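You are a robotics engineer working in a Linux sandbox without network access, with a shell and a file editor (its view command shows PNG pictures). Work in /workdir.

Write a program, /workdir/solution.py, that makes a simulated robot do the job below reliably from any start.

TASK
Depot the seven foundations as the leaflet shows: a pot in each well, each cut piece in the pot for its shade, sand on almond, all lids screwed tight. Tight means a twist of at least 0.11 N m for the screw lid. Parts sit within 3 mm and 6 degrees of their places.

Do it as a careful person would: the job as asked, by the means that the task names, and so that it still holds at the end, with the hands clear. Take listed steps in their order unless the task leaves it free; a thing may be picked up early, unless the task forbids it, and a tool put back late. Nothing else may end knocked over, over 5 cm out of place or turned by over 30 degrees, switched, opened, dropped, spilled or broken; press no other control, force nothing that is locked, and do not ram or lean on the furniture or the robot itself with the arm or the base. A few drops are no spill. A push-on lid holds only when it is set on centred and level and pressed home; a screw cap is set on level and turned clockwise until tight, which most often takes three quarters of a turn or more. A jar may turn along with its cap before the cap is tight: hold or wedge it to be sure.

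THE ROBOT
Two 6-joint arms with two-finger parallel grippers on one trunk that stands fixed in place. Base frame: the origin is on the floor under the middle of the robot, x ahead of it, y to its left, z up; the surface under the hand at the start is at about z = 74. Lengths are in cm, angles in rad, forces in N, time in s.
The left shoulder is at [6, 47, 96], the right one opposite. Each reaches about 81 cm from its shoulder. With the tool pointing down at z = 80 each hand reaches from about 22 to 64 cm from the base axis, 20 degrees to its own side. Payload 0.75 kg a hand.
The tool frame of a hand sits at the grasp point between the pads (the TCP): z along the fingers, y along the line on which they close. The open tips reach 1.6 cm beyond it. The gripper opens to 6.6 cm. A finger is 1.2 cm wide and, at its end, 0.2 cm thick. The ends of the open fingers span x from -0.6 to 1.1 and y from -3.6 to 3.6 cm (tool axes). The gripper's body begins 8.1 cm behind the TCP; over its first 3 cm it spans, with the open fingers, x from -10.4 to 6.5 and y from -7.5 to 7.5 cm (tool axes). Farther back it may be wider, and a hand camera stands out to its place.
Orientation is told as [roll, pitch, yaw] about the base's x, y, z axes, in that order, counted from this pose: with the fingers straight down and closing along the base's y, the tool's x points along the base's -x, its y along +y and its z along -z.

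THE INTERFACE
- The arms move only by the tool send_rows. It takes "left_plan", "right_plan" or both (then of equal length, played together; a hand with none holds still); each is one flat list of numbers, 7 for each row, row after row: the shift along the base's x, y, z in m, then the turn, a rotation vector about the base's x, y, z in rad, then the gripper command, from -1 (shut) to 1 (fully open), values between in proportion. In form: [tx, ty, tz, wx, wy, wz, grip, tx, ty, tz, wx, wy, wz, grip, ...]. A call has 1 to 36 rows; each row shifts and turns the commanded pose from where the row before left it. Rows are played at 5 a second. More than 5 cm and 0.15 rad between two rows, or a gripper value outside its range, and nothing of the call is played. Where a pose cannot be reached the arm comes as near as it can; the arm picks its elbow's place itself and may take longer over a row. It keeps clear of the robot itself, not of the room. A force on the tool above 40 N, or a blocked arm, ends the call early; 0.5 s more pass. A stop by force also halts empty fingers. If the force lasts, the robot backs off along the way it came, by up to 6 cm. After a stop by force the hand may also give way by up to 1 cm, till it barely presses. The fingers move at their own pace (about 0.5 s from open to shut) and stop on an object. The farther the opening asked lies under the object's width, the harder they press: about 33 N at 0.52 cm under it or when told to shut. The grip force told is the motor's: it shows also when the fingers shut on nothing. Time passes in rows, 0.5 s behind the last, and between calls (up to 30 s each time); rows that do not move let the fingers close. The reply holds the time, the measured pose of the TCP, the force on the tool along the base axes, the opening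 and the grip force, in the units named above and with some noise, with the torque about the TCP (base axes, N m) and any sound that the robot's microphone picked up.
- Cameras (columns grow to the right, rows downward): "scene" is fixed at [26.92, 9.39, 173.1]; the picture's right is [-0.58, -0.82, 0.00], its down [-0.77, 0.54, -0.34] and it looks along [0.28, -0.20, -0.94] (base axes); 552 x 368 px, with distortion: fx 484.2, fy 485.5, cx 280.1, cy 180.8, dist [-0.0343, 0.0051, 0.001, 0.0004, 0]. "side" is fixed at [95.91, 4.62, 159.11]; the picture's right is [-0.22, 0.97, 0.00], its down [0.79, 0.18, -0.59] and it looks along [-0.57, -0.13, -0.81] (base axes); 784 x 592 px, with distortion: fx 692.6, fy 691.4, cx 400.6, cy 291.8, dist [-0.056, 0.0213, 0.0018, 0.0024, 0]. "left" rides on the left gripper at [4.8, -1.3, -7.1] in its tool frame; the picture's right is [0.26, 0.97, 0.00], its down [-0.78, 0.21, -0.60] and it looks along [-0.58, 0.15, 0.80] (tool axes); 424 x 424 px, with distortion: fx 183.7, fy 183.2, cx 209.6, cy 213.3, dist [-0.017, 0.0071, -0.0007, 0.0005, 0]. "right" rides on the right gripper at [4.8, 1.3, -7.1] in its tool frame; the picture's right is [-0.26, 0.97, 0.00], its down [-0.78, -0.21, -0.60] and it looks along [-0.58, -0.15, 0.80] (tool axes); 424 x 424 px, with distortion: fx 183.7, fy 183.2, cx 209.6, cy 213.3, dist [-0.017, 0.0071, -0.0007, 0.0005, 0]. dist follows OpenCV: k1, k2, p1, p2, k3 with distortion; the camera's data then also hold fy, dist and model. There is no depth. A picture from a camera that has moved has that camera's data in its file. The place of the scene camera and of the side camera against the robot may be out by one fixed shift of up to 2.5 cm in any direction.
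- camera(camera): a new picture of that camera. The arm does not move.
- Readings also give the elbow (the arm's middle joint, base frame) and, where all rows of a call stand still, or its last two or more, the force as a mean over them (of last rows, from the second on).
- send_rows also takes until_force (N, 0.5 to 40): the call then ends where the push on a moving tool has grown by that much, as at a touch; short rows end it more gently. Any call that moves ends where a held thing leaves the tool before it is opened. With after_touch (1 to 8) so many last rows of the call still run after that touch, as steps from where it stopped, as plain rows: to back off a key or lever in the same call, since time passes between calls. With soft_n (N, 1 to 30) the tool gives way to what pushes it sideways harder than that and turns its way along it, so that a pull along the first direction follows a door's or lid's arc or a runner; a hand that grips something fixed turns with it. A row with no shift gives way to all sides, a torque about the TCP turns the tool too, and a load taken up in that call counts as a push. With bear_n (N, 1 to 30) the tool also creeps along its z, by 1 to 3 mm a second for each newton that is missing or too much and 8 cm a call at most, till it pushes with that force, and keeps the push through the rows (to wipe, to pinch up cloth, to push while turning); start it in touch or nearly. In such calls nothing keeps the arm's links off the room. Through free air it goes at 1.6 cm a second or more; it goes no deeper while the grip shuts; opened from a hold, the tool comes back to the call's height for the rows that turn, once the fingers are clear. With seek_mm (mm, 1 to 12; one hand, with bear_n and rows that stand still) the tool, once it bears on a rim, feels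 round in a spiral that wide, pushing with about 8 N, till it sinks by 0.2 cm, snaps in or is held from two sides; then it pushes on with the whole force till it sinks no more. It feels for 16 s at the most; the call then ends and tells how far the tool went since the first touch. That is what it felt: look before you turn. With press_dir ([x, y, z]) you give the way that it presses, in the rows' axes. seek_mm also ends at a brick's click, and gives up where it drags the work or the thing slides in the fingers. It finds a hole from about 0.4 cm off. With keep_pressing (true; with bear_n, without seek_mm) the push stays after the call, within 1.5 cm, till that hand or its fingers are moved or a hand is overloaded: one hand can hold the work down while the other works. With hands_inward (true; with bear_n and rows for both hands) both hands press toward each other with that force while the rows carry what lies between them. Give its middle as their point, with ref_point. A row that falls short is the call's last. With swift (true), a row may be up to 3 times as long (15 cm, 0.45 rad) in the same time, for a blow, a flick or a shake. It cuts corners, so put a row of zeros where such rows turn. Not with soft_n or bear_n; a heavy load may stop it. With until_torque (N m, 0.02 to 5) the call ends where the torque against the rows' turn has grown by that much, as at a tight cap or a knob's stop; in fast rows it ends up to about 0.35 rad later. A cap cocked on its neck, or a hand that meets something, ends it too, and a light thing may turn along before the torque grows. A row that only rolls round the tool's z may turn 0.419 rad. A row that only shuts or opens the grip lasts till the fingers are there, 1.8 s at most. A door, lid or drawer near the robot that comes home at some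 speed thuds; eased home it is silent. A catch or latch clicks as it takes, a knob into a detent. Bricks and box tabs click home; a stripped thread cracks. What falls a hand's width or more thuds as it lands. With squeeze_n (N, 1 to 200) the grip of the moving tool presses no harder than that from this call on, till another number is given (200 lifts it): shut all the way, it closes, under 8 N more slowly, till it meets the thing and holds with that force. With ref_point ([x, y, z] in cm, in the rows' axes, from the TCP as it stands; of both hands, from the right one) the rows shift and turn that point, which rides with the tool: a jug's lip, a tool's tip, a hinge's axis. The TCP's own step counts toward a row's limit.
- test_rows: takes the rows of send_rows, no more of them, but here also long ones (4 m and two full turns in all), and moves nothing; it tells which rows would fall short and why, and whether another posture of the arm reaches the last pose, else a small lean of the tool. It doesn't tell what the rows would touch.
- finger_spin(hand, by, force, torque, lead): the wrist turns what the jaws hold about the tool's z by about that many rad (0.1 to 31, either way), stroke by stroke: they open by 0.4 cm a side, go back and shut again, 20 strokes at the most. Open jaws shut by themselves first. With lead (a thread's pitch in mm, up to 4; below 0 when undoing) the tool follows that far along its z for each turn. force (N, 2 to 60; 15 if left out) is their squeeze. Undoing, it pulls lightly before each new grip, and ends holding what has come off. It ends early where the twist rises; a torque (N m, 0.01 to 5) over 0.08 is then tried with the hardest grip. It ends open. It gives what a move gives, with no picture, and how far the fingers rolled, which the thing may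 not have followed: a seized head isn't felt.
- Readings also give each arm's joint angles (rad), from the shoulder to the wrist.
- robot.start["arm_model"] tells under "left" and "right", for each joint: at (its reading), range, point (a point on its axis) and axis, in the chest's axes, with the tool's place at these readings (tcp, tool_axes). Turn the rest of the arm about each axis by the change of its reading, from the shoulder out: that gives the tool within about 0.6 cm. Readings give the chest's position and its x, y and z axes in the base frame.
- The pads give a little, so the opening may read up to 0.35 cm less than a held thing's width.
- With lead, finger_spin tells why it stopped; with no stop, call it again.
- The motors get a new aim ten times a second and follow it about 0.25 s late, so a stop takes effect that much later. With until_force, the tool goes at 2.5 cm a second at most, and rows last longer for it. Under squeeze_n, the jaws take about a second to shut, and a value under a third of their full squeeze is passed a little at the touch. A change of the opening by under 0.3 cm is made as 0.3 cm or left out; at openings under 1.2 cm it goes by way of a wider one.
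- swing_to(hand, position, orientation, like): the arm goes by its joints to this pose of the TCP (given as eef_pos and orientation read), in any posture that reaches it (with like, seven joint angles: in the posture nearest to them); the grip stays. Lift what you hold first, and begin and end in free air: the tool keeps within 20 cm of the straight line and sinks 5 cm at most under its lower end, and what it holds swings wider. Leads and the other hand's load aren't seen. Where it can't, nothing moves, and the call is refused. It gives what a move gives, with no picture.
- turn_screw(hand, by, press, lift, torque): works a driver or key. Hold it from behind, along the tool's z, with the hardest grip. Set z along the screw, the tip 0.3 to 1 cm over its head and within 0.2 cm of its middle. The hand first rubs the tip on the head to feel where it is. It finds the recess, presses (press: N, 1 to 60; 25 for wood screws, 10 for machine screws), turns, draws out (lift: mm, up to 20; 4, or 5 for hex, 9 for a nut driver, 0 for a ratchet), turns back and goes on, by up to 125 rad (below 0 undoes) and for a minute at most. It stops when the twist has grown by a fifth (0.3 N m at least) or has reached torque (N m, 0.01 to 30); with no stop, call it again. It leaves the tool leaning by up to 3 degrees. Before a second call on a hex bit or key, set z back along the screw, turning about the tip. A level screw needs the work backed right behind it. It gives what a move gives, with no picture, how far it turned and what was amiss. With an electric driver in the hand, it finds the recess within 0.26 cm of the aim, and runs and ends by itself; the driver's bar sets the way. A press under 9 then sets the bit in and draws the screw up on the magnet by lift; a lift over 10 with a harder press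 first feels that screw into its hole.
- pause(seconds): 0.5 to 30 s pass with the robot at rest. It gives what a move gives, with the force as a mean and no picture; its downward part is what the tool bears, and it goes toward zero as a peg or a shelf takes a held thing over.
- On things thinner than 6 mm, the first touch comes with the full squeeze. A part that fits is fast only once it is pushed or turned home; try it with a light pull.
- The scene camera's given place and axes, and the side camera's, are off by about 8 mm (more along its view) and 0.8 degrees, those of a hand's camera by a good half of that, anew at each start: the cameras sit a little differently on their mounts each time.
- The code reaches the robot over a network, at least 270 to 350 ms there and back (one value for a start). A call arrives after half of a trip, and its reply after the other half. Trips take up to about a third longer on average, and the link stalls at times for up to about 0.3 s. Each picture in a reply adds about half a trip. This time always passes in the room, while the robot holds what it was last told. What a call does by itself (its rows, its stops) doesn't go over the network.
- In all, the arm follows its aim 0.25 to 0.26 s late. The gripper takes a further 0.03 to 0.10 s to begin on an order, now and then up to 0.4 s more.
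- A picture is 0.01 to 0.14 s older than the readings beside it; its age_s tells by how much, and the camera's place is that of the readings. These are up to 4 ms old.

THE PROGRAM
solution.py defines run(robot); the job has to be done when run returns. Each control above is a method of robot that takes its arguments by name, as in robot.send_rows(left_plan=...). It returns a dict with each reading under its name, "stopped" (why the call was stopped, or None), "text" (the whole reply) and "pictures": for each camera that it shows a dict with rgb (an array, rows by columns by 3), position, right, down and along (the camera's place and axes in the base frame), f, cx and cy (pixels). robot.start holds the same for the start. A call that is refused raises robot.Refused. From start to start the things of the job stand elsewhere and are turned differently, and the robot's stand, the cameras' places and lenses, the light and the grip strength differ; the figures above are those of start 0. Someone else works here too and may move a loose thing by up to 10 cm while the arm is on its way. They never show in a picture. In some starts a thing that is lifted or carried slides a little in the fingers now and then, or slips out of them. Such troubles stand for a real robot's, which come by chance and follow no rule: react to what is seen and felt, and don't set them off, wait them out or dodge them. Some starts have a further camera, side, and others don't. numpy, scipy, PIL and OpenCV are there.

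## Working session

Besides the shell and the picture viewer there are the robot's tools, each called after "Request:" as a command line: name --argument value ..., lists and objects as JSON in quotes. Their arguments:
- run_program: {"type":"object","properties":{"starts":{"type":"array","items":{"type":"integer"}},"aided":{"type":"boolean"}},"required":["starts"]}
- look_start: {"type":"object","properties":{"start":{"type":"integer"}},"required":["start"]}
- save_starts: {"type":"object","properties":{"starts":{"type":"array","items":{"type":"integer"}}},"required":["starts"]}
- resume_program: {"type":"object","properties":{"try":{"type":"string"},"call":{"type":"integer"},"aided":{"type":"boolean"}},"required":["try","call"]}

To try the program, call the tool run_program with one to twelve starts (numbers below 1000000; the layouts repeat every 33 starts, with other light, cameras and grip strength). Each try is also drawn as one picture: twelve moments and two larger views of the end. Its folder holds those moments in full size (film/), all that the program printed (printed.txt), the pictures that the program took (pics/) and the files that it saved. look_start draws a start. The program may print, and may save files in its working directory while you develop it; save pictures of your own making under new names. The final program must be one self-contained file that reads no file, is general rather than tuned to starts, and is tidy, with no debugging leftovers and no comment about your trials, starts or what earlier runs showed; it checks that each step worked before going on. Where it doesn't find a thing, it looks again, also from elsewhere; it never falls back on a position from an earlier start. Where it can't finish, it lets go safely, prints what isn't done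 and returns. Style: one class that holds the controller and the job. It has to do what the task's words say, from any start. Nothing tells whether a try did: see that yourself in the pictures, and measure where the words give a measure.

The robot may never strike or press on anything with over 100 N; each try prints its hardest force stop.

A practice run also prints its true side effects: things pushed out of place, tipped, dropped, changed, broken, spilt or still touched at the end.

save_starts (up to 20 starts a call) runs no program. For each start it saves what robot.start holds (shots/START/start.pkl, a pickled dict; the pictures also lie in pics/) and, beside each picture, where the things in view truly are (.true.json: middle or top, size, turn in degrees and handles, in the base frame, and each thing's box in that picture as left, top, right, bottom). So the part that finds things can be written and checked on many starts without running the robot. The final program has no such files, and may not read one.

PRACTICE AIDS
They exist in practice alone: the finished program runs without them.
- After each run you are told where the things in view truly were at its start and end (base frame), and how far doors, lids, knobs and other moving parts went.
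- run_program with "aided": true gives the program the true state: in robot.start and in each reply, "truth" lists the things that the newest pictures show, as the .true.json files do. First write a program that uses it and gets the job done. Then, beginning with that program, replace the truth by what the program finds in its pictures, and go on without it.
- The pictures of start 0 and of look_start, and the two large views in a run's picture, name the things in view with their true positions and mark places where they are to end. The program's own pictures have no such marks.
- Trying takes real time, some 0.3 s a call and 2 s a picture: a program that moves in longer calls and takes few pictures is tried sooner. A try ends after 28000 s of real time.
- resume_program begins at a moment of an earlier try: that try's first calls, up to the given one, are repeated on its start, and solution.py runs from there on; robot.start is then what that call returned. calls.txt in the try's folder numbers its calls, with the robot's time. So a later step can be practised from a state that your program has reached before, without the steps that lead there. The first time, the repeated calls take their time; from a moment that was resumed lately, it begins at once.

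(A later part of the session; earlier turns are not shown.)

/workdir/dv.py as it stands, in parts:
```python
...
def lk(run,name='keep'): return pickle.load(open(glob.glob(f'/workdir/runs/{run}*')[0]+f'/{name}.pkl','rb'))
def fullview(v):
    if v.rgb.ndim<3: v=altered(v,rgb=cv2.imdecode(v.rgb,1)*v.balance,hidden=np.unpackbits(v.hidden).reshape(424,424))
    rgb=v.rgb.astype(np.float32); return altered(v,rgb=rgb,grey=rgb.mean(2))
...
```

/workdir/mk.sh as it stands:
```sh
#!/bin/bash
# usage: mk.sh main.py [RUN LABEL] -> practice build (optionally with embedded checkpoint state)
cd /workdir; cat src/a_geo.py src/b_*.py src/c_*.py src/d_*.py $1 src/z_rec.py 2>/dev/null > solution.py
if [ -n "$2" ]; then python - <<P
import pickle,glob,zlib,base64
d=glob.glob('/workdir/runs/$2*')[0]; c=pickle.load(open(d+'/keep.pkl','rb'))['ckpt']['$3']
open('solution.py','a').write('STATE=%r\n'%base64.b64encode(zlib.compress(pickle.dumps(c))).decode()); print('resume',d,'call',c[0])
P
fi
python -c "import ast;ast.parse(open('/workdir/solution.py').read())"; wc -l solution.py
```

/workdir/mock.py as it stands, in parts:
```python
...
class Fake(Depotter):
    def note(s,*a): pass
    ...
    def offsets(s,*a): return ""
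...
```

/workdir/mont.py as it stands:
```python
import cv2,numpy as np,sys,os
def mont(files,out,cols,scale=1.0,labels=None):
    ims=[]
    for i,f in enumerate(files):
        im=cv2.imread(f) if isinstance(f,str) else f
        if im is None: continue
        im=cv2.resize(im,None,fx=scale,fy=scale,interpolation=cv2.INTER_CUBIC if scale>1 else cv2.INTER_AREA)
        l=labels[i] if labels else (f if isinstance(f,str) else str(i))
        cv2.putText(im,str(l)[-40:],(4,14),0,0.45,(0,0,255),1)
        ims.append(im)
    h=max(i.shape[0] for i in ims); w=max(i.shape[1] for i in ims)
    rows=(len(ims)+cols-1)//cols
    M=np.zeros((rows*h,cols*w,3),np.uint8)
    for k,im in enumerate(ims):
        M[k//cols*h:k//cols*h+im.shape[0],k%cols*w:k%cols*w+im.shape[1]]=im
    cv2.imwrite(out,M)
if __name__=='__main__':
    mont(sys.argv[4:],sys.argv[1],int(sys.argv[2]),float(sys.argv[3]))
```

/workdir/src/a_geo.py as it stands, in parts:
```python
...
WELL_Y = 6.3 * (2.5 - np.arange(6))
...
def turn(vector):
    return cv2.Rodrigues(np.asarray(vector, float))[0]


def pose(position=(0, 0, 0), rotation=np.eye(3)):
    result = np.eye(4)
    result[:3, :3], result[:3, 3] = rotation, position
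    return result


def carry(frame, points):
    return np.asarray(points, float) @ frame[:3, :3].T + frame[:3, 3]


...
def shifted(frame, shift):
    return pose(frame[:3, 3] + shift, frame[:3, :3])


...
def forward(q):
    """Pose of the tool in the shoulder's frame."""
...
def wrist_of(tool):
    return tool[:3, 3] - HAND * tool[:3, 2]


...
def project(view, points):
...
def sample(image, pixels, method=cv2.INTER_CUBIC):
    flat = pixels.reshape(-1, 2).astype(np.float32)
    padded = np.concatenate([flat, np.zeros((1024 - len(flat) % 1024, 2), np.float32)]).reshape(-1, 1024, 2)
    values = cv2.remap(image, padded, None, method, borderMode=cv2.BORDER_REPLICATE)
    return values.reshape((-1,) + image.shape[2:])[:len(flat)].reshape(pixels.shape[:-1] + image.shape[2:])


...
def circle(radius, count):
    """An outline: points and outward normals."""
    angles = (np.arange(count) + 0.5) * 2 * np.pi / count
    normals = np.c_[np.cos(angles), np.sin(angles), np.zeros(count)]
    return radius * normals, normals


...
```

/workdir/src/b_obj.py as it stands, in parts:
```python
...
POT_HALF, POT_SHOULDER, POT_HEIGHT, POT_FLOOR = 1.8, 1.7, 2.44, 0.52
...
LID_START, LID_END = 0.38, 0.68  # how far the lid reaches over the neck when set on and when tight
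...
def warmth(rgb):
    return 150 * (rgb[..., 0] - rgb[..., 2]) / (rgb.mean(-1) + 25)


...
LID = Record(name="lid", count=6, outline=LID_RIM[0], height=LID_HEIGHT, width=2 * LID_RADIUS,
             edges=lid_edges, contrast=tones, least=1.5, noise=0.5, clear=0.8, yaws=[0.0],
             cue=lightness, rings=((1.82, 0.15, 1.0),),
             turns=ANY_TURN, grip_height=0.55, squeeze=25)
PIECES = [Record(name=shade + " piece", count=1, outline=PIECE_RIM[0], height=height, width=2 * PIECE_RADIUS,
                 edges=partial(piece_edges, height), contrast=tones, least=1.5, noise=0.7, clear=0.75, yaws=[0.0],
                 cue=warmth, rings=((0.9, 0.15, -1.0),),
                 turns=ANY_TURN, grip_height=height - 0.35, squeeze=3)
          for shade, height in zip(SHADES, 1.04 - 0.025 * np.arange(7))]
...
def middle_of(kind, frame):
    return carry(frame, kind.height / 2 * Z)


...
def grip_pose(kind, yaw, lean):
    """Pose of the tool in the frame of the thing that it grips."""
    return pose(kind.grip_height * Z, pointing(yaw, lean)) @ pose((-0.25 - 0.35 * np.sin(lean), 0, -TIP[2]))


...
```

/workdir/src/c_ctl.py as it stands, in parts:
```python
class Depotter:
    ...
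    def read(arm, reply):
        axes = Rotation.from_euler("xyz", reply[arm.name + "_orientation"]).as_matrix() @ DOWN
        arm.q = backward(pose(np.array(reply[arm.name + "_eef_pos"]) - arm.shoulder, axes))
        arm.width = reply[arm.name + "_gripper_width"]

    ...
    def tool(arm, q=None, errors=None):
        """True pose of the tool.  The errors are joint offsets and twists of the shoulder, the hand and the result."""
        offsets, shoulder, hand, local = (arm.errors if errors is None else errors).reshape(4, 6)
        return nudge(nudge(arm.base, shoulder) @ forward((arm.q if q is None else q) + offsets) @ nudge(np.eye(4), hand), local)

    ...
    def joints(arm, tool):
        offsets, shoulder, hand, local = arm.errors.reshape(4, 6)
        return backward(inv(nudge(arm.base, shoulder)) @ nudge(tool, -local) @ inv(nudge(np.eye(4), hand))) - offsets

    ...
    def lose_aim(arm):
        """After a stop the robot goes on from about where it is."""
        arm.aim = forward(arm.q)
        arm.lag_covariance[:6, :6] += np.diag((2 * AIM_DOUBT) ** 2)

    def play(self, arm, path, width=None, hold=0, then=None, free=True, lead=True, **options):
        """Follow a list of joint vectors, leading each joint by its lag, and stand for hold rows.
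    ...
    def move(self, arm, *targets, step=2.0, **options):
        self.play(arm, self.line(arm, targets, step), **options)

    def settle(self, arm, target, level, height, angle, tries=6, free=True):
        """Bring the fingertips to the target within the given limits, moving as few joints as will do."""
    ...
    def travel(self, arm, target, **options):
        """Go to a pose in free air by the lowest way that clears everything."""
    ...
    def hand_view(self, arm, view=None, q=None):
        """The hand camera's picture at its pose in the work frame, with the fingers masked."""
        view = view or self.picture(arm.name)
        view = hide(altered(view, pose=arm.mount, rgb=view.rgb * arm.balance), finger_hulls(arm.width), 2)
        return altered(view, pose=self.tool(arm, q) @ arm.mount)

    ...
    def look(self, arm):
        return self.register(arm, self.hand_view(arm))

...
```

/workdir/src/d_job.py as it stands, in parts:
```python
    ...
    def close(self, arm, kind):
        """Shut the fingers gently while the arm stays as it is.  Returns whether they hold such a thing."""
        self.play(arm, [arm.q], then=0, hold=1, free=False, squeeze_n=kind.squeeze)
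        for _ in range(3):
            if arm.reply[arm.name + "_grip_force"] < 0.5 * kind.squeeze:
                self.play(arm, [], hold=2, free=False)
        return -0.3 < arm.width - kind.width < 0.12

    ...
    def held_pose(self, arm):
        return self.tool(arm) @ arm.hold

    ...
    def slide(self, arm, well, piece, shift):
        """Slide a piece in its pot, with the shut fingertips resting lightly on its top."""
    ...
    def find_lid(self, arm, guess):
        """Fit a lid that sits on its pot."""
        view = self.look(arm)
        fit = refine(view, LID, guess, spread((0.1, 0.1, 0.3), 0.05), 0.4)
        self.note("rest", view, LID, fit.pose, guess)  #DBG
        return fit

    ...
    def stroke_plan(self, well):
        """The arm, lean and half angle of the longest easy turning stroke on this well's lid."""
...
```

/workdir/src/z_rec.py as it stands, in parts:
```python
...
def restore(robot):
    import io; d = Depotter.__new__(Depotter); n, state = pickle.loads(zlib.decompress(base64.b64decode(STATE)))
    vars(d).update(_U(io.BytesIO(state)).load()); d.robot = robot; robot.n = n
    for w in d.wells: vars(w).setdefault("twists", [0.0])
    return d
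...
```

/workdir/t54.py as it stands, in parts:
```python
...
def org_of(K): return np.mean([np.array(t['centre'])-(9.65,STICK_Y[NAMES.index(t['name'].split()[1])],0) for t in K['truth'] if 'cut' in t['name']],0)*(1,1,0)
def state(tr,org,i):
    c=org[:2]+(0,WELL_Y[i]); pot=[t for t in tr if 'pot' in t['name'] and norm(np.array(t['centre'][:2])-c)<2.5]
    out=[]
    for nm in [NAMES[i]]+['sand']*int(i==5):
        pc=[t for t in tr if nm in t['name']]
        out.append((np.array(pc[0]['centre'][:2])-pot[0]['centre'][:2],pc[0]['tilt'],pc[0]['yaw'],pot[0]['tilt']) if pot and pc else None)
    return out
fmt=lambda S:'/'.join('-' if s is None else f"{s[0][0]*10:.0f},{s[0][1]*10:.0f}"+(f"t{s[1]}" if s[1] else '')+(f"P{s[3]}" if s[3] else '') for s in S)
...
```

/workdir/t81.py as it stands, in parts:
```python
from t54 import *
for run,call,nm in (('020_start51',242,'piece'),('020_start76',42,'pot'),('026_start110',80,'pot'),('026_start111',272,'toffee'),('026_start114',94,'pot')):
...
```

```bash
cd /workdir && sed -n '/checkpoint pieces/,$p' runs/030_start104/out.txt | grep -v "^      [0-9]\|under\|hold" | cut -c1-130
```

```text
== checkpoint pieces 533
relay [-8.7  7.5 74.8] -28.0 0.0
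pick lid right 0 [-15.3  -2.8  74.9] call 533
   sight 1.05 [ 0.08  0.02 -0.12] 93
   grip 3.59 22.6 [ 0.07 -0.02 -0.08]
   let go [ 0.02  0.06 -0.02  0.   -0.   -0.  ] 4.4 0.0
pick lid left -28 [-8.7  7.5 74.8] call 544
   sight 1.08 [-0.08 -0.02  0.  ] 74
   grip 3.59 22.3 [ 0.02 -0.06 -0.03]
   hover [-0.02 -0.01 -0.11 -0.01  0.01  0.01] tries 21 call 580
   let go [-0.08  0.   -0.05  0.    0.   -0.  ] 4.4 0.1
   rest 1.81 [ 0.05 -0.01 -0.55 -0.02  0.  ]
   strokes left 15 0.9 call 585
      lid 1.48 [ 0.04  0.04 -0.    0.   -0.01] TRUE -1,0
      release 2 [ 0.05 -0.02  0.02]
      lid 1.57 [ 0.02 -0.02  0.06 -0.01 -0.01] TRUE -1,0
      release 8 [-0.03  0.01  0.03]
      lid 1.5 [-0.04  0.03  0.04 -0.   -0.01] TRUE -1,0
      release 3 [ 0.05 -0.04  0.02]
      lid 1.52 [ 0.03  0.02  0.06 -0.01 -0.02] TRUE -1,0
      release 5 [0.04 0.02 0.03]
   screwed 1.45 -0.07 True TRUE -1,0 call 650
pick lid right -28 [-19.7 -10.7  74. ] call 650
   sight 1.67 [ 0.05 -0.16  0.  ] 44
   grip 3.59 23.0 [-0.08 -0.07  0.04]
   hover [ 0.    0.03 -0.11  0.    0.   -0.  ] tries 41 call 704
   let go [-0.02 -0.02  0.02  0.   -0.    0.  ] 4.4 0.1
   rest 1.79 [ 0.04  0.04 -0.6   0.05  0.  ]
   strokes right 27 0.75 call 709
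      lid 1.54 [ 0.03  0.02  0.01  0.   -0.  ] TRUE 0,1
      release 8 [ 0.05 -0.01  0.04]
      lid 1.5 [-0.03 -0.06  0.08  0.01  0.  ] TRUE 0,1
      release 6 [ 0.04 -0.02  0.06]
      lid 1.59 [ 0.   -0.03  0.12  0.    0.  ] TRUE 0,1
      release 6 [0.04 0.   0.09]
      lid 1.63 [-0.02 -0.    0.11  0.01  0.  ] TRUE 0,1
      release 9 [-0.01  0.04  0.02]
      lid 1.48 [0.03 0.06 0.07 0.02 0.  ] TRUE 0,1
      release 8 [0.04 0.04 0.08]
   screwed 1.49 -0.02 True TRUE 0,1 call 799
pick lid right -28 [ -8.1 -18.5  74.8] call 799
   sight 1.29 [ 0.32 -0.21  0.06] 101
   grip 3.59 22.6 [-0.09 -0.09 -0.06]
   hover [ 0.03 -0.01 -0.15  0.01  0.01 -0.01] tries 40 call 852
   let go [-0.09 -0.03  0.   -0.    0.    0.  ] 4.4 0.1
   rest 1.78 [ 0.01  0.07 -0.58  0.05  0.01]
   strokes right 12 0.9 call 857
      lid 1.59 [ 0.01  0.01 -0.04 -0.    0.02] TRUE -3,-3
      release 10 [-0.04 -0.01  0.02]
      lid 1.62 [-0.04 -0.09  0.03  0.    0.01] TRUE -2,-3
      release 5 [0.04 0.04 0.02]
      lid 1.57 [ 0.01  0.04  0.03 -0.    0.  ] TRUE -2,-3
      release 8 [0.04 0.04 0.03]
      lid 1.64 [-0.01  0.    0.02  0.    0.01] TRUE -2,-3
      release 12 [0.04 0.04 0.1 ]
   screwed 1.49 -0.06 True TRUE -2,-3 call 945
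pick lid right -28 [ -4.8 -24.2  74.9] call 945
   sight 1.22 [ 0.06 -0.05 -0.12] 46
   grip 3.59 22.9 [-0.11 -0.01 -0.  ]
   hover [-0.01 -0.02 -0.09  0.01  0.01 -0.01] tries 16 call 974
   let go [ 0.11 -0.06  0.05  0.   -0.01 -0.  ] 4.4 0.0
   rest 1.74 [ 0.02  0.06 -0.56  0.05 -0.01]
   strokes right 0 1.8 call 979
      lid 1.52 [-0.05  0.02 -0.07  0.01  0.01] TRUE 0,0
      release 5 [-0.02  0.01  0.09]
      lid 1.5 [ 0.02 -0.07 -0.01  0.01  0.01] TRUE 0,0
      release 20 [-0.02  0.05  0.14]
   screwed 1.54 -0.08 True TRUE 0,0 call 1035
pick lid right -28 [  0.7 -27.7  74.9] call 1035
   sight 1.54 [ 0.1  -0.05 -0.12] 19
   grip 3.59 21.9 [-0.21 -0.03 -0.05]
   hover [ 0.01 -0.   -0.11 -0.    0.01  0.01] tries 12 call 1057
   let go [-0.    0.01 -0.03  0.    0.    0.  ] 4.4 0.0
   rest 1.77 [ 0.07 -0.04 -0.54 -0.01 -0.05]
   strokes right 0 1.8 call 1062
      lid 1.51 [-0.07  0.08 -0.08  0.02  0.  ] TRUE 0,0
      release 6 [ 0.06 -0.01  0.03]
      lid 1.52 [-0.05  0.   -0.02  0.01 -0.  ] TRUE 0,1
      release 20 [0.01 0.06 0.09]
   screwed 1.55 -0.06 True TRUE 1,0 call 1115
pick lid right -28 [  1.  -37.6  74. ] call 1115
   sight 1.66 [ 0.01 -0.11 -0.08] 3
   grip 3.62 22.8 [-0.12  0.06 -0.12]
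   hover [-0.01 -0.02 -0.08 -0.    0.   -0.  ] tries 21 call 1147
   let go [ 0.01  0.    0.02 -0.   -0.   -0.  ] 4.4 0.1
   rest 1.75 [ 0.08 -0.06 -0.53 -0.04 -0.03]
   strokes right 0 1.8 call 1152
      lid 1.48 [-0.06  0.14 -0.1   0.02  0.  ] TRUE 0,-1/-1,0
      release 9 [-0.03  0.02  0.1 ]
      lid 1.53 [-0.07  0.06 -0.02  0.02 -0.01] TRUE 0,-1/0,0
      release 10 [0.02 0.05 0.02]
   screwed 1.53 -0.11 True TRUE 0,-1/0,0 call 1201
[(True, 1, True, True), (True, 1, True, True), (True, 1, True, True), (True, 1, True, True), (True, 1, True, True), (True, 2, True
```

```bash
cd /workdir && cat > t86.py <<'E'
from t54 import *
run,i,a,b=sys.argv[1],int(sys.argv[2]),int(sys.argv[3]),int(sys.argv[4])
K=lk(run); L=lk(run,'log'); K0=lk(sys.argv[5]) if len(sys.argv)>5 else K; org=org_of(K0); n0=max(n for *_,n in K['notes']); off=int(os.environ.get('OFF',0))
E={s[0]:s for s in K['stat'] if s[1]=='ease'}
for j,(nm,kw,r) in enumerate(L):
    n=j+1+off
    if not a<=n<=b: continue
    if nm=='camera':
        tr=r['truth']; c=org[:2]+(0,WELL_Y[i]); lid=[(np.array(t['centre'])-org-(0,WELL_Y[i],0.55),t['tilt']) for t in tr if 'lid' in t['name'] and norm(np.array(t['centre'][:2])-c)<2.5]
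        pot=[(np.array(t['centre'])-org-(0,WELL_Y[i],0),t['yaw']) for t in tr if 'pot' in t['name'] and norm(np.array(t['centre'][:2])-c)<2.5]
        print(n,'CAM',fmt(state(tr,org,i)),lid,pot)
    elif n in E and (n%3==0 or n>b-14): print(n,(E[n][3]*10).round(1),round(E[n][5]*1e3,1))
E
sed -i 's/^from t54 import \*/from t54 import *\nimport os/' t86.py; OFF=410 python t86.py 030 2 805 857 029_start104; sed -n '/call 799/,/call 857/p' runs/030_start104/out.txt | grep "under\|hold"
```

```text
809 CAM 0,-1 [] [(array([ 0.05,  0.15, 76.4 ]), 0.0)]
812 CAM 0,-1 [] [(array([ 0.05,  0.15, 76.4 ]), 0.0)]
813 [-0.3  0.3 -4.4] 11.3
816 [-0.5  0.2 -4.1] 15.3
819 [-0.  -0.5 -3.1] 14.2
822 [-0.4  0.4 -2.5] 16.4
825 [-0.2  0.1 -1.7] 14.3
828 [-0.5  1.  -1.1] 14.3
831 [ 0.4  0.8 -0.8] 14.4
834 [ 0.1 -0.3 -1.6] 14.8
837 [ 0.2 -0.  -1.1] 16.1
840 [ 0.5  0.2 -0.4] 16.6
843 [-1.2  0.1 -0.6] 16.3
844 [-1.1  0.1 -0.5] 16.3
845 [ 0.1 -0.5 -0.6] 16.9
846 [-0.1  0.7  0.9] 14.7
847 [0.5 0.9 1.5] -11.8
848 [0.3 0.8 1.1] -11.7
849 [-0.4 -1.1  0.1] -12.2
850 [ 0.  -0.5  0.3] -11.5
851 [-0.1 -0.1  0.3] -11.5
852 CAM -3,-3 [] [(array([ 0.05,  0.15, 76.4 ]), 0.0)]
853 CAM -3,-3 [] [(array([ 0.05,  0.15, 76.4 ]), 0.0)]
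855 CAM -3,-3 [] [(array([ 0.05,  0.15, 76.4 ]), 0.0)]
857 CAM -3,-3 [] [(array([ 0.05,  0.15, 76.4 ]), 0.0)]
   hold 1.57 [-0.01 -0.01  0.    0.   -0.    0.  ] 154 [-0.02  0.01  0.06]
   hold 1.61 [-0.01 -0.01 -0.    0.   -0.   -0.  ] 132 [ 0.02 -0.01 -0.01]
   under 0.86 24 [0.02 0.02]
   hold 1.63 [-0.01 -0.02 -0.    0.    0.   -0.  ] 133 [-0.03  0.02  0.02]
   under 0.97 28 [-0.24 -0.25]
```

```bash
cd /workdir && cat > t87.py <<'E'
from dv import *
K=lk(sys.argv[1]); a,b=int(sys.argv[2]),int(sys.argv[3])
E=[s for s in K['stat'] if s[1]=='ease' and a<=s[0]<=b]
print(E[0][4])
for s in E: print(s[0],(s[3]*10).round(1),((s[4]-E[0][4])*1e3).round(0),round(s[5]*1e3,1))
E
python t87.py 030 813 851; cat > t88.py <<'E'
from dv import *
# per ease episode: joint step noise
for run in sys.argv[1:]:
  K=lk(run); E=[s for s in K['stat'] if s[1]=='ease']; G=[[E[0]]]
  for s in E[1:]:
    if s[0]-G[-1][-1][0]>3 or s[5]==0 and G[-1][-1][5]!=0 and s[0]-G[-1][-1][0]>2: G.append([])
    G[-1].append(s)
  for g in G:
    if len(g)<12 or abs(g[0][3][2])<0.25: continue
    q=np.array([s[4] for s in g]); m=np.array([s[3] for s in g])
    print(run[-3:],g[0][0],len(g),g[0][2][0],'span',round(norm(wrist_of(forward(q[0]))),1),q[0][3:].round(2),'dq',(np.diff(q,axis=0)[3:].std(0)*1e3).round(1),'dm',(np.diff(m,axis=0)[3:].std(0)*10).round(2))
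E
python t88.py 030 029_start104 029_start108 029_start110 029_start113
```

```text
[0.67 0.7  1.48 0.4  0.56 2.6 ]
813 [-0.3  0.3 -4.4] [0. 0. 0. 0. 0. 0.] 11.3
814 [-0.4  0.2 -4.3] [ 0. -0.  2.  1. -4.  0.] 12.9
815 [-0.4  0.3 -4.2] [-0.  1. -0.  1. -1.  2.] 13.4
816 [-0.5  0.2 -4.1] [ 0. -0.  2. -0. -5.  4.] 15.3
817 [ 0.8  1.2 -2. ] [ 0.  3.  2. -3.  1.  8.] 13.7
818 [ 0.5  0.  -2.6] [ 1.  4. -1.  2.  1.  9.] 12.8
819 [-0.  -0.5 -3.1] [-0.  3.  1. 13. -4. -7.] 14.2
820 [-0.3  1.1 -2.2] [-1.  4.  1.  2. -2. -3.] 14.9
821 [ 0.4 -0.3 -2.2] [-1.  5.  0. 15. -2. -4.] 13.8
822 [-0.4  0.4 -2.5] [-0.  3.  3.  5. -9.  2.] 16.4
823 [ 0.6  1.3 -0.7] [-0.  6.  1.  0. -1.  7.] 14.2
824 [ 0.5  1.2 -0.8] [-1.  6.  1.  3. -1. 11.] 14.0
825 [-0.2  0.1 -1.7] [-1.  6.  0. 13. -5.  1.] 14.3
826 [-0.1 -1.  -1.7] [ 0.  7.  0. 14. -8. -1.] 14.5
827 [ 0.1 -0.6 -1.4] [ 0.  6.  2. 16. -9. -3.] 14.8
828 [-0.5  1.  -1.1] [-0.  7. -0. -2. -4. 10.] 14.3
829 [ 0.6 -0.8 -1.7] [-0.  7. -1. 18. -2. -4.] 14.3
830 [ 0.5  0.9 -0.8] [-0.  7.  0.  3. -1.  6.] 14.4
831 [ 0.4  0.8 -0.8] [-1.  7.  1.  7. -2.  8.] 14.4
832 [ 0.2  0.9 -0.9] [-1.  7.  0.  7. -2.  8.] 14.3
833 [-0.3 -0.2 -1.5] [-0.  7.  0.  9. -7.  7.] 14.4
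834 [ 0.1 -0.3 -1.6] [-1.  7. -2. 11. -2.  4.] 14.8
835 [ 0.2 -0.2 -1.4] [-0.  7. -1. 10. -3.  6.] 15.7
836 [ 0.2 -0.2 -1.3] [-0.  7. -1. 10. -4.  6.] 16.2
837 [ 0.2 -0.  -1.1] [-0.  8. -2.  8. -1.  8.] 16.1
838 [ 0.5  0.1 -0.7] [-1.  8. -2. 14. -0.  0.] 15.9
839 [ 0.4  0.2 -0.6] [-1.  8. -1. 13. -1.  3.] 16.7
840 [ 0.5  0.2 -0.4] [-1.  9. -2. 14. -1. -0.] 16.6
841 [ 0.   0.4 -0.1] [-1. 10. -2.  9. -2. -0.] 15.8
842 [-0.4  0.2 -0.2] [-1. 10. -2. 10. -5.  2.] 15.9
843 [-1.2  0.1 -0.6] [-1.  9. -1.  8. -9.  5.] 16.3
844 [-1.1  0.1 -0.5] [ -1.   9.  -1.   8. -10.   5.] 16.3
845 [ 0.1 -0.5 -0.6] [-2.  9.  1. 24. -8. -5.] 16.9
846 [-0.1  0.7  0.9] [-1. 11. -2.  8. -4.  5.] 14.7
847 [0.5 0.9 1.5] [-2. 12. -0. 12. -4.  9.] -11.8
848 [0.3 0.8 1.1] [-1. 11. -1.  7. -4. 14.] -11.7
849 [-0.4 -1.1  0.1] [ -0.  11.  -0.  21. -12.   3.] -12.2
850 [ 0.  -0.5  0.3] [ -1.  10.   2.  22. -11.  -2.] -11.5
851 [-0.1 -0.1  0.3] [-1. 10.  1. 17. -9.  1.] -11.5
030 559 21 l span 48.8 [-0.32  0.49 -2.66] dq [0.3 0.8 0.9 5.5 3.6 4.9] dm [0.65 0.62 0.54]
030 663 40 r span 52.5 [0.27 0.63 2.81] dq [0.4 0.4 1.6 4.3 3.5 3.4] dm [0.65 0.52 0.45]
030 812 40 r span 48.5 [0.39 0.55 2.61] dq [0.6 1.  1.4 8.2 3.5 6.5] dm [0.54 0.87 0.65]
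030 958 16 r span 43.7 [-0.17  0.37 -2.69] dq [ 0.5  0.8  1.  10.8  1.9  8.9] dm [0.57 0.64 0.46]
030 1126 19 r span 52.4 [-0.33  1.41 -0.72] dq [0.3 1.7 1.5 1.3 2.4 1. ] dm [0.41 0.24 0.6 ]
104 553 51 l span 48.9 [-0.36  0.49 -2.62] dq [0.5 0.5 0.8 6.2 2.6 4.7] dm [0.56 0.6  0.32]
104 658 16 r span 52.6 [0.3  0.62 2.78] dq [0.3 0.7 0.8 4.3 4.4 2.1] dm [0.87 0.39 0.46]
104 742 70 r span 48.7 [0.41 0.54 2.59] dq [0.5 0.6 1.2 7.8 4.4 4.8] dm [0.72 0.83 0.51]
104 862 23 r span 48.7 [-0.2   0.54 -2.59] dq [0.3 0.8 1.6 2.  4.1 2.4] dm [0.3  0.52 0.41]
104 931 70 r span 44.2 [-0.17  0.4  -2.69] dq [ 0.4  0.5  0.9 10.3  4.2  8.4] dm [0.85 0.74 0.47]
104 1046 37 r span 44.2 [-0.18  0.4  -2.7 ] dq [0.6 0.7 0.9 7.  3.4 5.5] dm [0.61 0.58 0.44]
104 1123 57 r span 53.5 [-0.4   1.35 -0.92] dq [0.4 0.7 1.9 1.3 2.7 1.2] dm [0.38 0.41 0.45]
104 1222 19 r span 52.7 [-0.33  1.43 -0.73] dq [0.2 0.7 2.3 1.  2.8 0.9] dm [0.52 0.15 0.45]
108 355 70 l span 50.5 [0.35 0.54 2.64] dq [0.4 0.6 1.2 6.8 3.6 4.9] dm [0.86 0.63 0.5 ]
108 446 45 l span 50.4 [0.36 0.55 2.63] dq [0.4 0.4 1.2 7.5 4.1 5.3] dm [0.79 0.8  0.5 ]
108 549 33 r span 51.6 [0.24 0.58 2.73] dq [0.4 0.6 1.3 3.7 4.3 3.9] dm [0.72 0.51 0.49]
108 633 32 r span 46.9 [-0.29  0.44 -2.62] dq [0.4 0.7 0.8 5.8 1.5 4.5] dm [0.45 0.27 0.44]
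108 802 57 r span 42.7 [-0.23  0.33 -2.75] dq [0.4 0.5 0.8 7.  2.1 7. ] dm [0.45 0.44 0.28]
108 901 31 r span 53.2 [0.44 1.36 0.94] dq [0.3 1.  1.7 0.7 2.1 1.4] dm [0.43 0.14 0.33]
110 507 28 r span 53.3 [-0.33  0.45 -2.72] dq [0.3 0.8 1.4 6.3 4.3 6.6] dm [0.63 0.71 0.78]
110 672 61 r span 51.6 [0.22 0.58 2.66] dq [0.3 0.5 1.3 5.  3.8 3.4] dm [0.67 0.72 0.47]
110 814 28 r span 47.1 [0.17 0.44 2.78] dq [0.5 0.5 1.2 5.7 3.6 4.2] dm [0.75 0.34 0.33]
110 884 40 r span 52.7 [0.53 1.18 1.23] dq [0.3 1.2 1.3 1.  3.  1.3] dm [0.66 0.26 0.67]
110 973 20 r span 53.5 [0.42 1.38 0.87] dq [0.2 1.  2.5 0.8 3.2 0.7] dm [0.4  0.27 0.57]
113 425 37 l span 45.1 [-0.26  0.36 -2.75] dq [0.3 0.4 0.8 4.7 2.3 4.5] dm [0.38 0.37 0.23]
113 508 45 l span 50.0 [-0.29  0.51 -2.64] dq [0.4 0.4 0.9 5.5 2.7 4. ] dm [0.55 0.67 0.35]
113 616 68 r span 51.6 [0.18 0.56 2.69] dq [0.3 0.4 1.1 3.6 3.2 3.4] dm [0.58 0.46 0.33]
113 747 44 r span 47.1 [-0.36  0.44 -2.65] dq [ 0.3  0.5  1.1 12.7  3.8  8.5] dm [1.28 0.7  0.67]
113 835 34 r span 42.6 [-0.37  0.3  -2.71] dq [ 0.5  0.7  1.  11.8  3.4  6.7] dm [0.73 0.82 0.48]
113 913 28 r span 53.3 [0.37 1.35 0.91] dq [0.2 0.8 1.1 0.7 1.2 0.7] dm [0.3  0.14 0.42]
```

```bash
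cd /workdir
cat > e21.py <<'E'


TAIL = 30
def main(robot, keep):
    d = restore(robot); robot.n = 856; arm = d.right; d.read(arm, robot.start); d.lose_aim(arm); d.active = arm
    well = d.wells[2]; d.things = [t for t in d.things if t.kind is not LID or t.pose[1, 3] < -22]
    well.lid = lid = Record(kind=LID, loose=False, pose=shifted(well.pose, (POT_HEIGHT - LID_START) * Z)); d.things.append(lid)
    d.move(arm, shifted(d.tool(arm), 2 * Z), hold=2); d.look(arm)
    plan = d.stroke_plan(well)
    def grip(yaw, height=0.0):
        return shifted(lid.pose, height * Z) @ grip_pose(LID, plan.facing + yaw, plan.lean)
    def show(label):
        v = d.hand_view(arm); d.note('x', v, LID, d.held_pose(arm))
        pot = [t for t in robot.truth if 'pot' in t['name'] and abs(t['centre'][1] + 7.3) < 2]
        print(label, (d.held_pose(arm) - lid.pose)[:3, 3], [(t['centre'], t['tilt'], t['yaw']) for t in pot], d.offsets(well), arm.reply['right_moment'], arm.width)
    d.travel(arm, grip(-plan.half, 1.6), width=LID.width + 1.2)
    d.find_lid(arm, lid.pose)
    d.move(arm, grip(-plan.half), hold=2); d.settle(arm, grip(-plan.half), 0.06, 0.12, 0.02)
    print(d.close(arm, LID))
    arm.hold = inv(d.tool(arm)) @ lid.pose; arm.hold[1, 3] -= middle_of(LID, arm.hold)[1]
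    def at(yaw, h): return d.joints(arm, shifted(lid.pose, h * Z) @ pose(rotation=turn(yaw * Z)) @ inv(arm.hold))
    last = 0
    for yaw in (0.0, 0.2, 0.4, 0.7, 1.0, 1.4, 1.8):
        d.play(arm, [at(a, 0.0) for a in np.linspace(last, yaw, 4)[1:]], hold=1, free=False); last = yaw; show('turned %.1f' % yaw)
        d.play(arm, [at(yaw, h) for h in (0.15, 0.3, 0.45)], hold=2, free=False); show('   up')
        pot = [t for t in robot.truth if 'pot' in t['name'] and abs(t['centre'][1] + 7.3) < 2]
        if pot and pot[0]['centre'][2] < 76.45 and (d.held_pose(arm) - lid.pose)[2, 3] > 0.25: break
        d.play(arm, [at(yaw, h) for h in (0.3, 0.15, 0.0)], hold=1, free=False)
    d.play(arm, [at(last, h) for h in np.linspace(0.5, 2.5, 8)], hold=2, free=False); show('end')
E
./mk.sh e21.py 030_start104 pieces; sed -n '855,859p' runs/030_start104/calls.txt | cut -c1-100
```

```text
resume /workdir/runs/030_start104 call 533
1686 solution.py
855 1600.4 s camera
856 1602.2 s send_rows
857 1602.6 s camera
858 1611.5 s send_rows
859 1615.6 s send_rows
```

Request:
resume_program --try "030_start104" --call 856 --aided true

```text
start 104: the program ran to its end; ended at 1658 s after 38 calls; force stops 0; side effects: depot lid5 is still touched; picture: runs/031_start104/film.png
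truly, at the start (base frame, cm): square pot middle [29.4, 14.8, 75.2], turned 28.0 degrees; square pot middle [65.0, 21.5, 75.2], turned -38.0 degrees; square pot middle [45.6, 23.5, 75.2], turned 85.0 degrees; square pot middle [49.8, 15.2, 76.0], turned 129.0 degrees; square pot middle [30.8, -2.0, 75.6], turned 40.0 degrees; square pot middle [43.7, 16.2, 76.0], turned -18.0 degrees; cut cocoa piece middle [57.6, 4.5, 81.6], turned -90.0 degrees; cut chestnut piece middle [57.6, -0.5, 81.5], turned -90.0 degrees; cut amber piece middle [57.6, -5.5, 81.5], turned -90.0 degrees; cut toffee piece middle [57.6, -10.5, 81.5], turned -90.0 degrees; cut honey piece middle [57.6, -15.5, 81.5], turned -90.0 degrees; cut almond piece middle [57.6, -20.5, 81.5], turned -90.0 degrees; cut sand piece middle [57.6, -25.5, 81.5], turned -90.0 degrees; screw lid middle [49.0, -48.2, 74.5], turned -155.0 degrees; screw lid middle [48.7, -38.3, 75.3], turned 88.0 degrees; screw lid middle [43.2, -34.8, 75.3], turned -90.0 degrees
truly, at the end (base frame, cm): square pot middle [48.0, -19.9, 76.4], turned 0.0 degrees; square pot middle [47.9, -1.0, 76.4], turned -91.0 degrees; square pot middle [47.9, 5.3, 76.4], turned -92.0 degrees; square pot middle [47.9, -13.6, 76.4], turned 90.0 degrees; square pot middle [47.9, -26.3, 76.4], turned 0.0 degrees; square pot middle [47.9, -7.4, 76.4], turned 0.0 degrees; cut cocoa piece middle [47.8, 5.3, 76.2], turned -92.0 degrees; cut chestnut piece middle [47.9, -0.9, 76.2], turned -84.0 degrees; cut amber piece middle [47.8, -7.2, 76.2], turned -94.0 degrees; cut toffee piece middle [47.9, -13.6, 76.2], turned 149.0 degrees; cut honey piece middle [48.0, -19.8, 76.2], turned 150.0 degrees; cut almond piece middle [48.0, -26.3, 76.2],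 turned 71.0 degrees; cut sand piece middle [47.9, -26.3, 77.1], turned 101.0 degrees; screw lid middle [49.0, -48.2, 74.5], turned -155.0 degrees; screw lid middle [48.7, -38.3, 75.3], turned 88.0 degrees; screw lid middle [43.2, -34.8, 75.3], turned -90.0 degrees
True
turned 0.0 [-0.02 -0.07  0.  ] [([47.9, -7.3, 76.4], 1, 0.0)] TRUE -3,-3t1 [0.07, -0.09, 0.04] 3.59
   up [ 0.08 -0.03  0.41] [([47.9, -7.3, 76.8], 1, 0.0)] TRUE -2,-3t1 [0.11, -0.12, 0.02] 3.59
turned 0.2 [ 0.12 -0.05  0.02] [([47.9, -7.3, 76.4], 1, 3.0)] TRUE -2,-4t1 [-0.17, 0.07, -0.38] 3.59
   up [0.02 0.04 0.24] [([47.9, -7.3, 76.4], 0, 0.0)] TRUE -3,-3 [0.16, -0.08, -0.01] 3.59
turned 0.4 [0.05 0.06 0.  ] [([47.9, -7.3, 76.4], 0, 1.0)] TRUE 4,2 [0.03, -0.08, 0.04] 3.59
   up [-0.06 -0.08  0.24] [([47.9, -7.4, 76.4], 0, 0.0)] TRUE 3,2 [0.06, -0.18, 0.01] 3.59
turned 0.7 [ 0.05 -0.02 -0.01] [([47.9, -7.4, 76.4], 0, 0.0)] TRUE 1,4 [0.15, -0.11, 0.02] 3.59
   up [-0.06 -0.12  0.19] [([47.8, -7.4, 76.5], 3, 0.0)] TRUE 2,3t3 [0.12, -0.17, 0.02] 3.59
turned 1.0 [ 0.02  0.06 -0.01] [([47.9, -7.3, 76.4], 0, 1.0)] TRUE 0,2 [-0.11, 0.11, 0.0] 3.59
   up [-0.03 -0.03  0.25] [([47.9, -7.4, 76.4], 0, 0.0)] TRUE -1,2 [0.1, -0.14, 0.0] 3.59
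end [-0.05 -0.07  2.23] [([47.9, -7.4, 76.4], 0, 0.0)] TRUE -1,2 [0.18, -0.15, -0.05] 3.59
```

```bash
cd /workdir
cat > t89.py <<'E'
from dv import *
for run in ('030','029_start108','029_start110','029_start113'):
    K=lk(run); out=[]
    for l,v,k,T,n in K['notes']:
        if l=='examine':
            kind=[p for p in PIECES if p.name==k][0]; v=fullview(v); P=carry(T,circle(0.4,12)[0]+kind.height*Z)
            out.append(f'{k[:3]}{np.median(warmth(sample(v.rgb,project(v,P)))):.0f}')
        if l=='placed':
            v=fullview(v); P=carry(T,circle(0.4,12)[0]+1.5*Z); out.append(f'E{np.median(warmth(sample(v.rgb,project(v,P)))):.0f}')
    print(run,*out)
E
python t89.py
```

```text
030 coc31 coc36 coc38 che71 che79 che51 amb82 amb94 amb69 tof91 tof92 tof86 tof90 tof93 tof85 tof90 tof93 tof85 hon94 hon101 hon18 hon95 hon101 hon46 san34 san1 san-2 san34 san0 san-3 san34 san0 san-2
029_start108 E-1 E-1 E-1 E-1 E-2 che74 che75 che75 amb85 amb94 amb71 tof85 tof90 tof75 hon97 hon98 hon90 alm54 alm3 alm51 san34 san39 san33
029_start110 E-1 E-1 E-1 E-2 E-2 E-2 coc32 coc37 coc34 che74 che76 che75 amb83 amb92 amb68 tof84 tof91 tof73 hon95 hon97 hon89 alm51 alm56 alm47 san34 san37 san32
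029_start113 E-2 E-2 E-1 E-3 E-3 E-2 coc33 coc37 coc37 che71 che75 che75 amb85 amb93 amb71 tof86 tof91 tof78 hon97 hon99 hon92 alm53 alm-1 alm50 san34 san-1 san33
```

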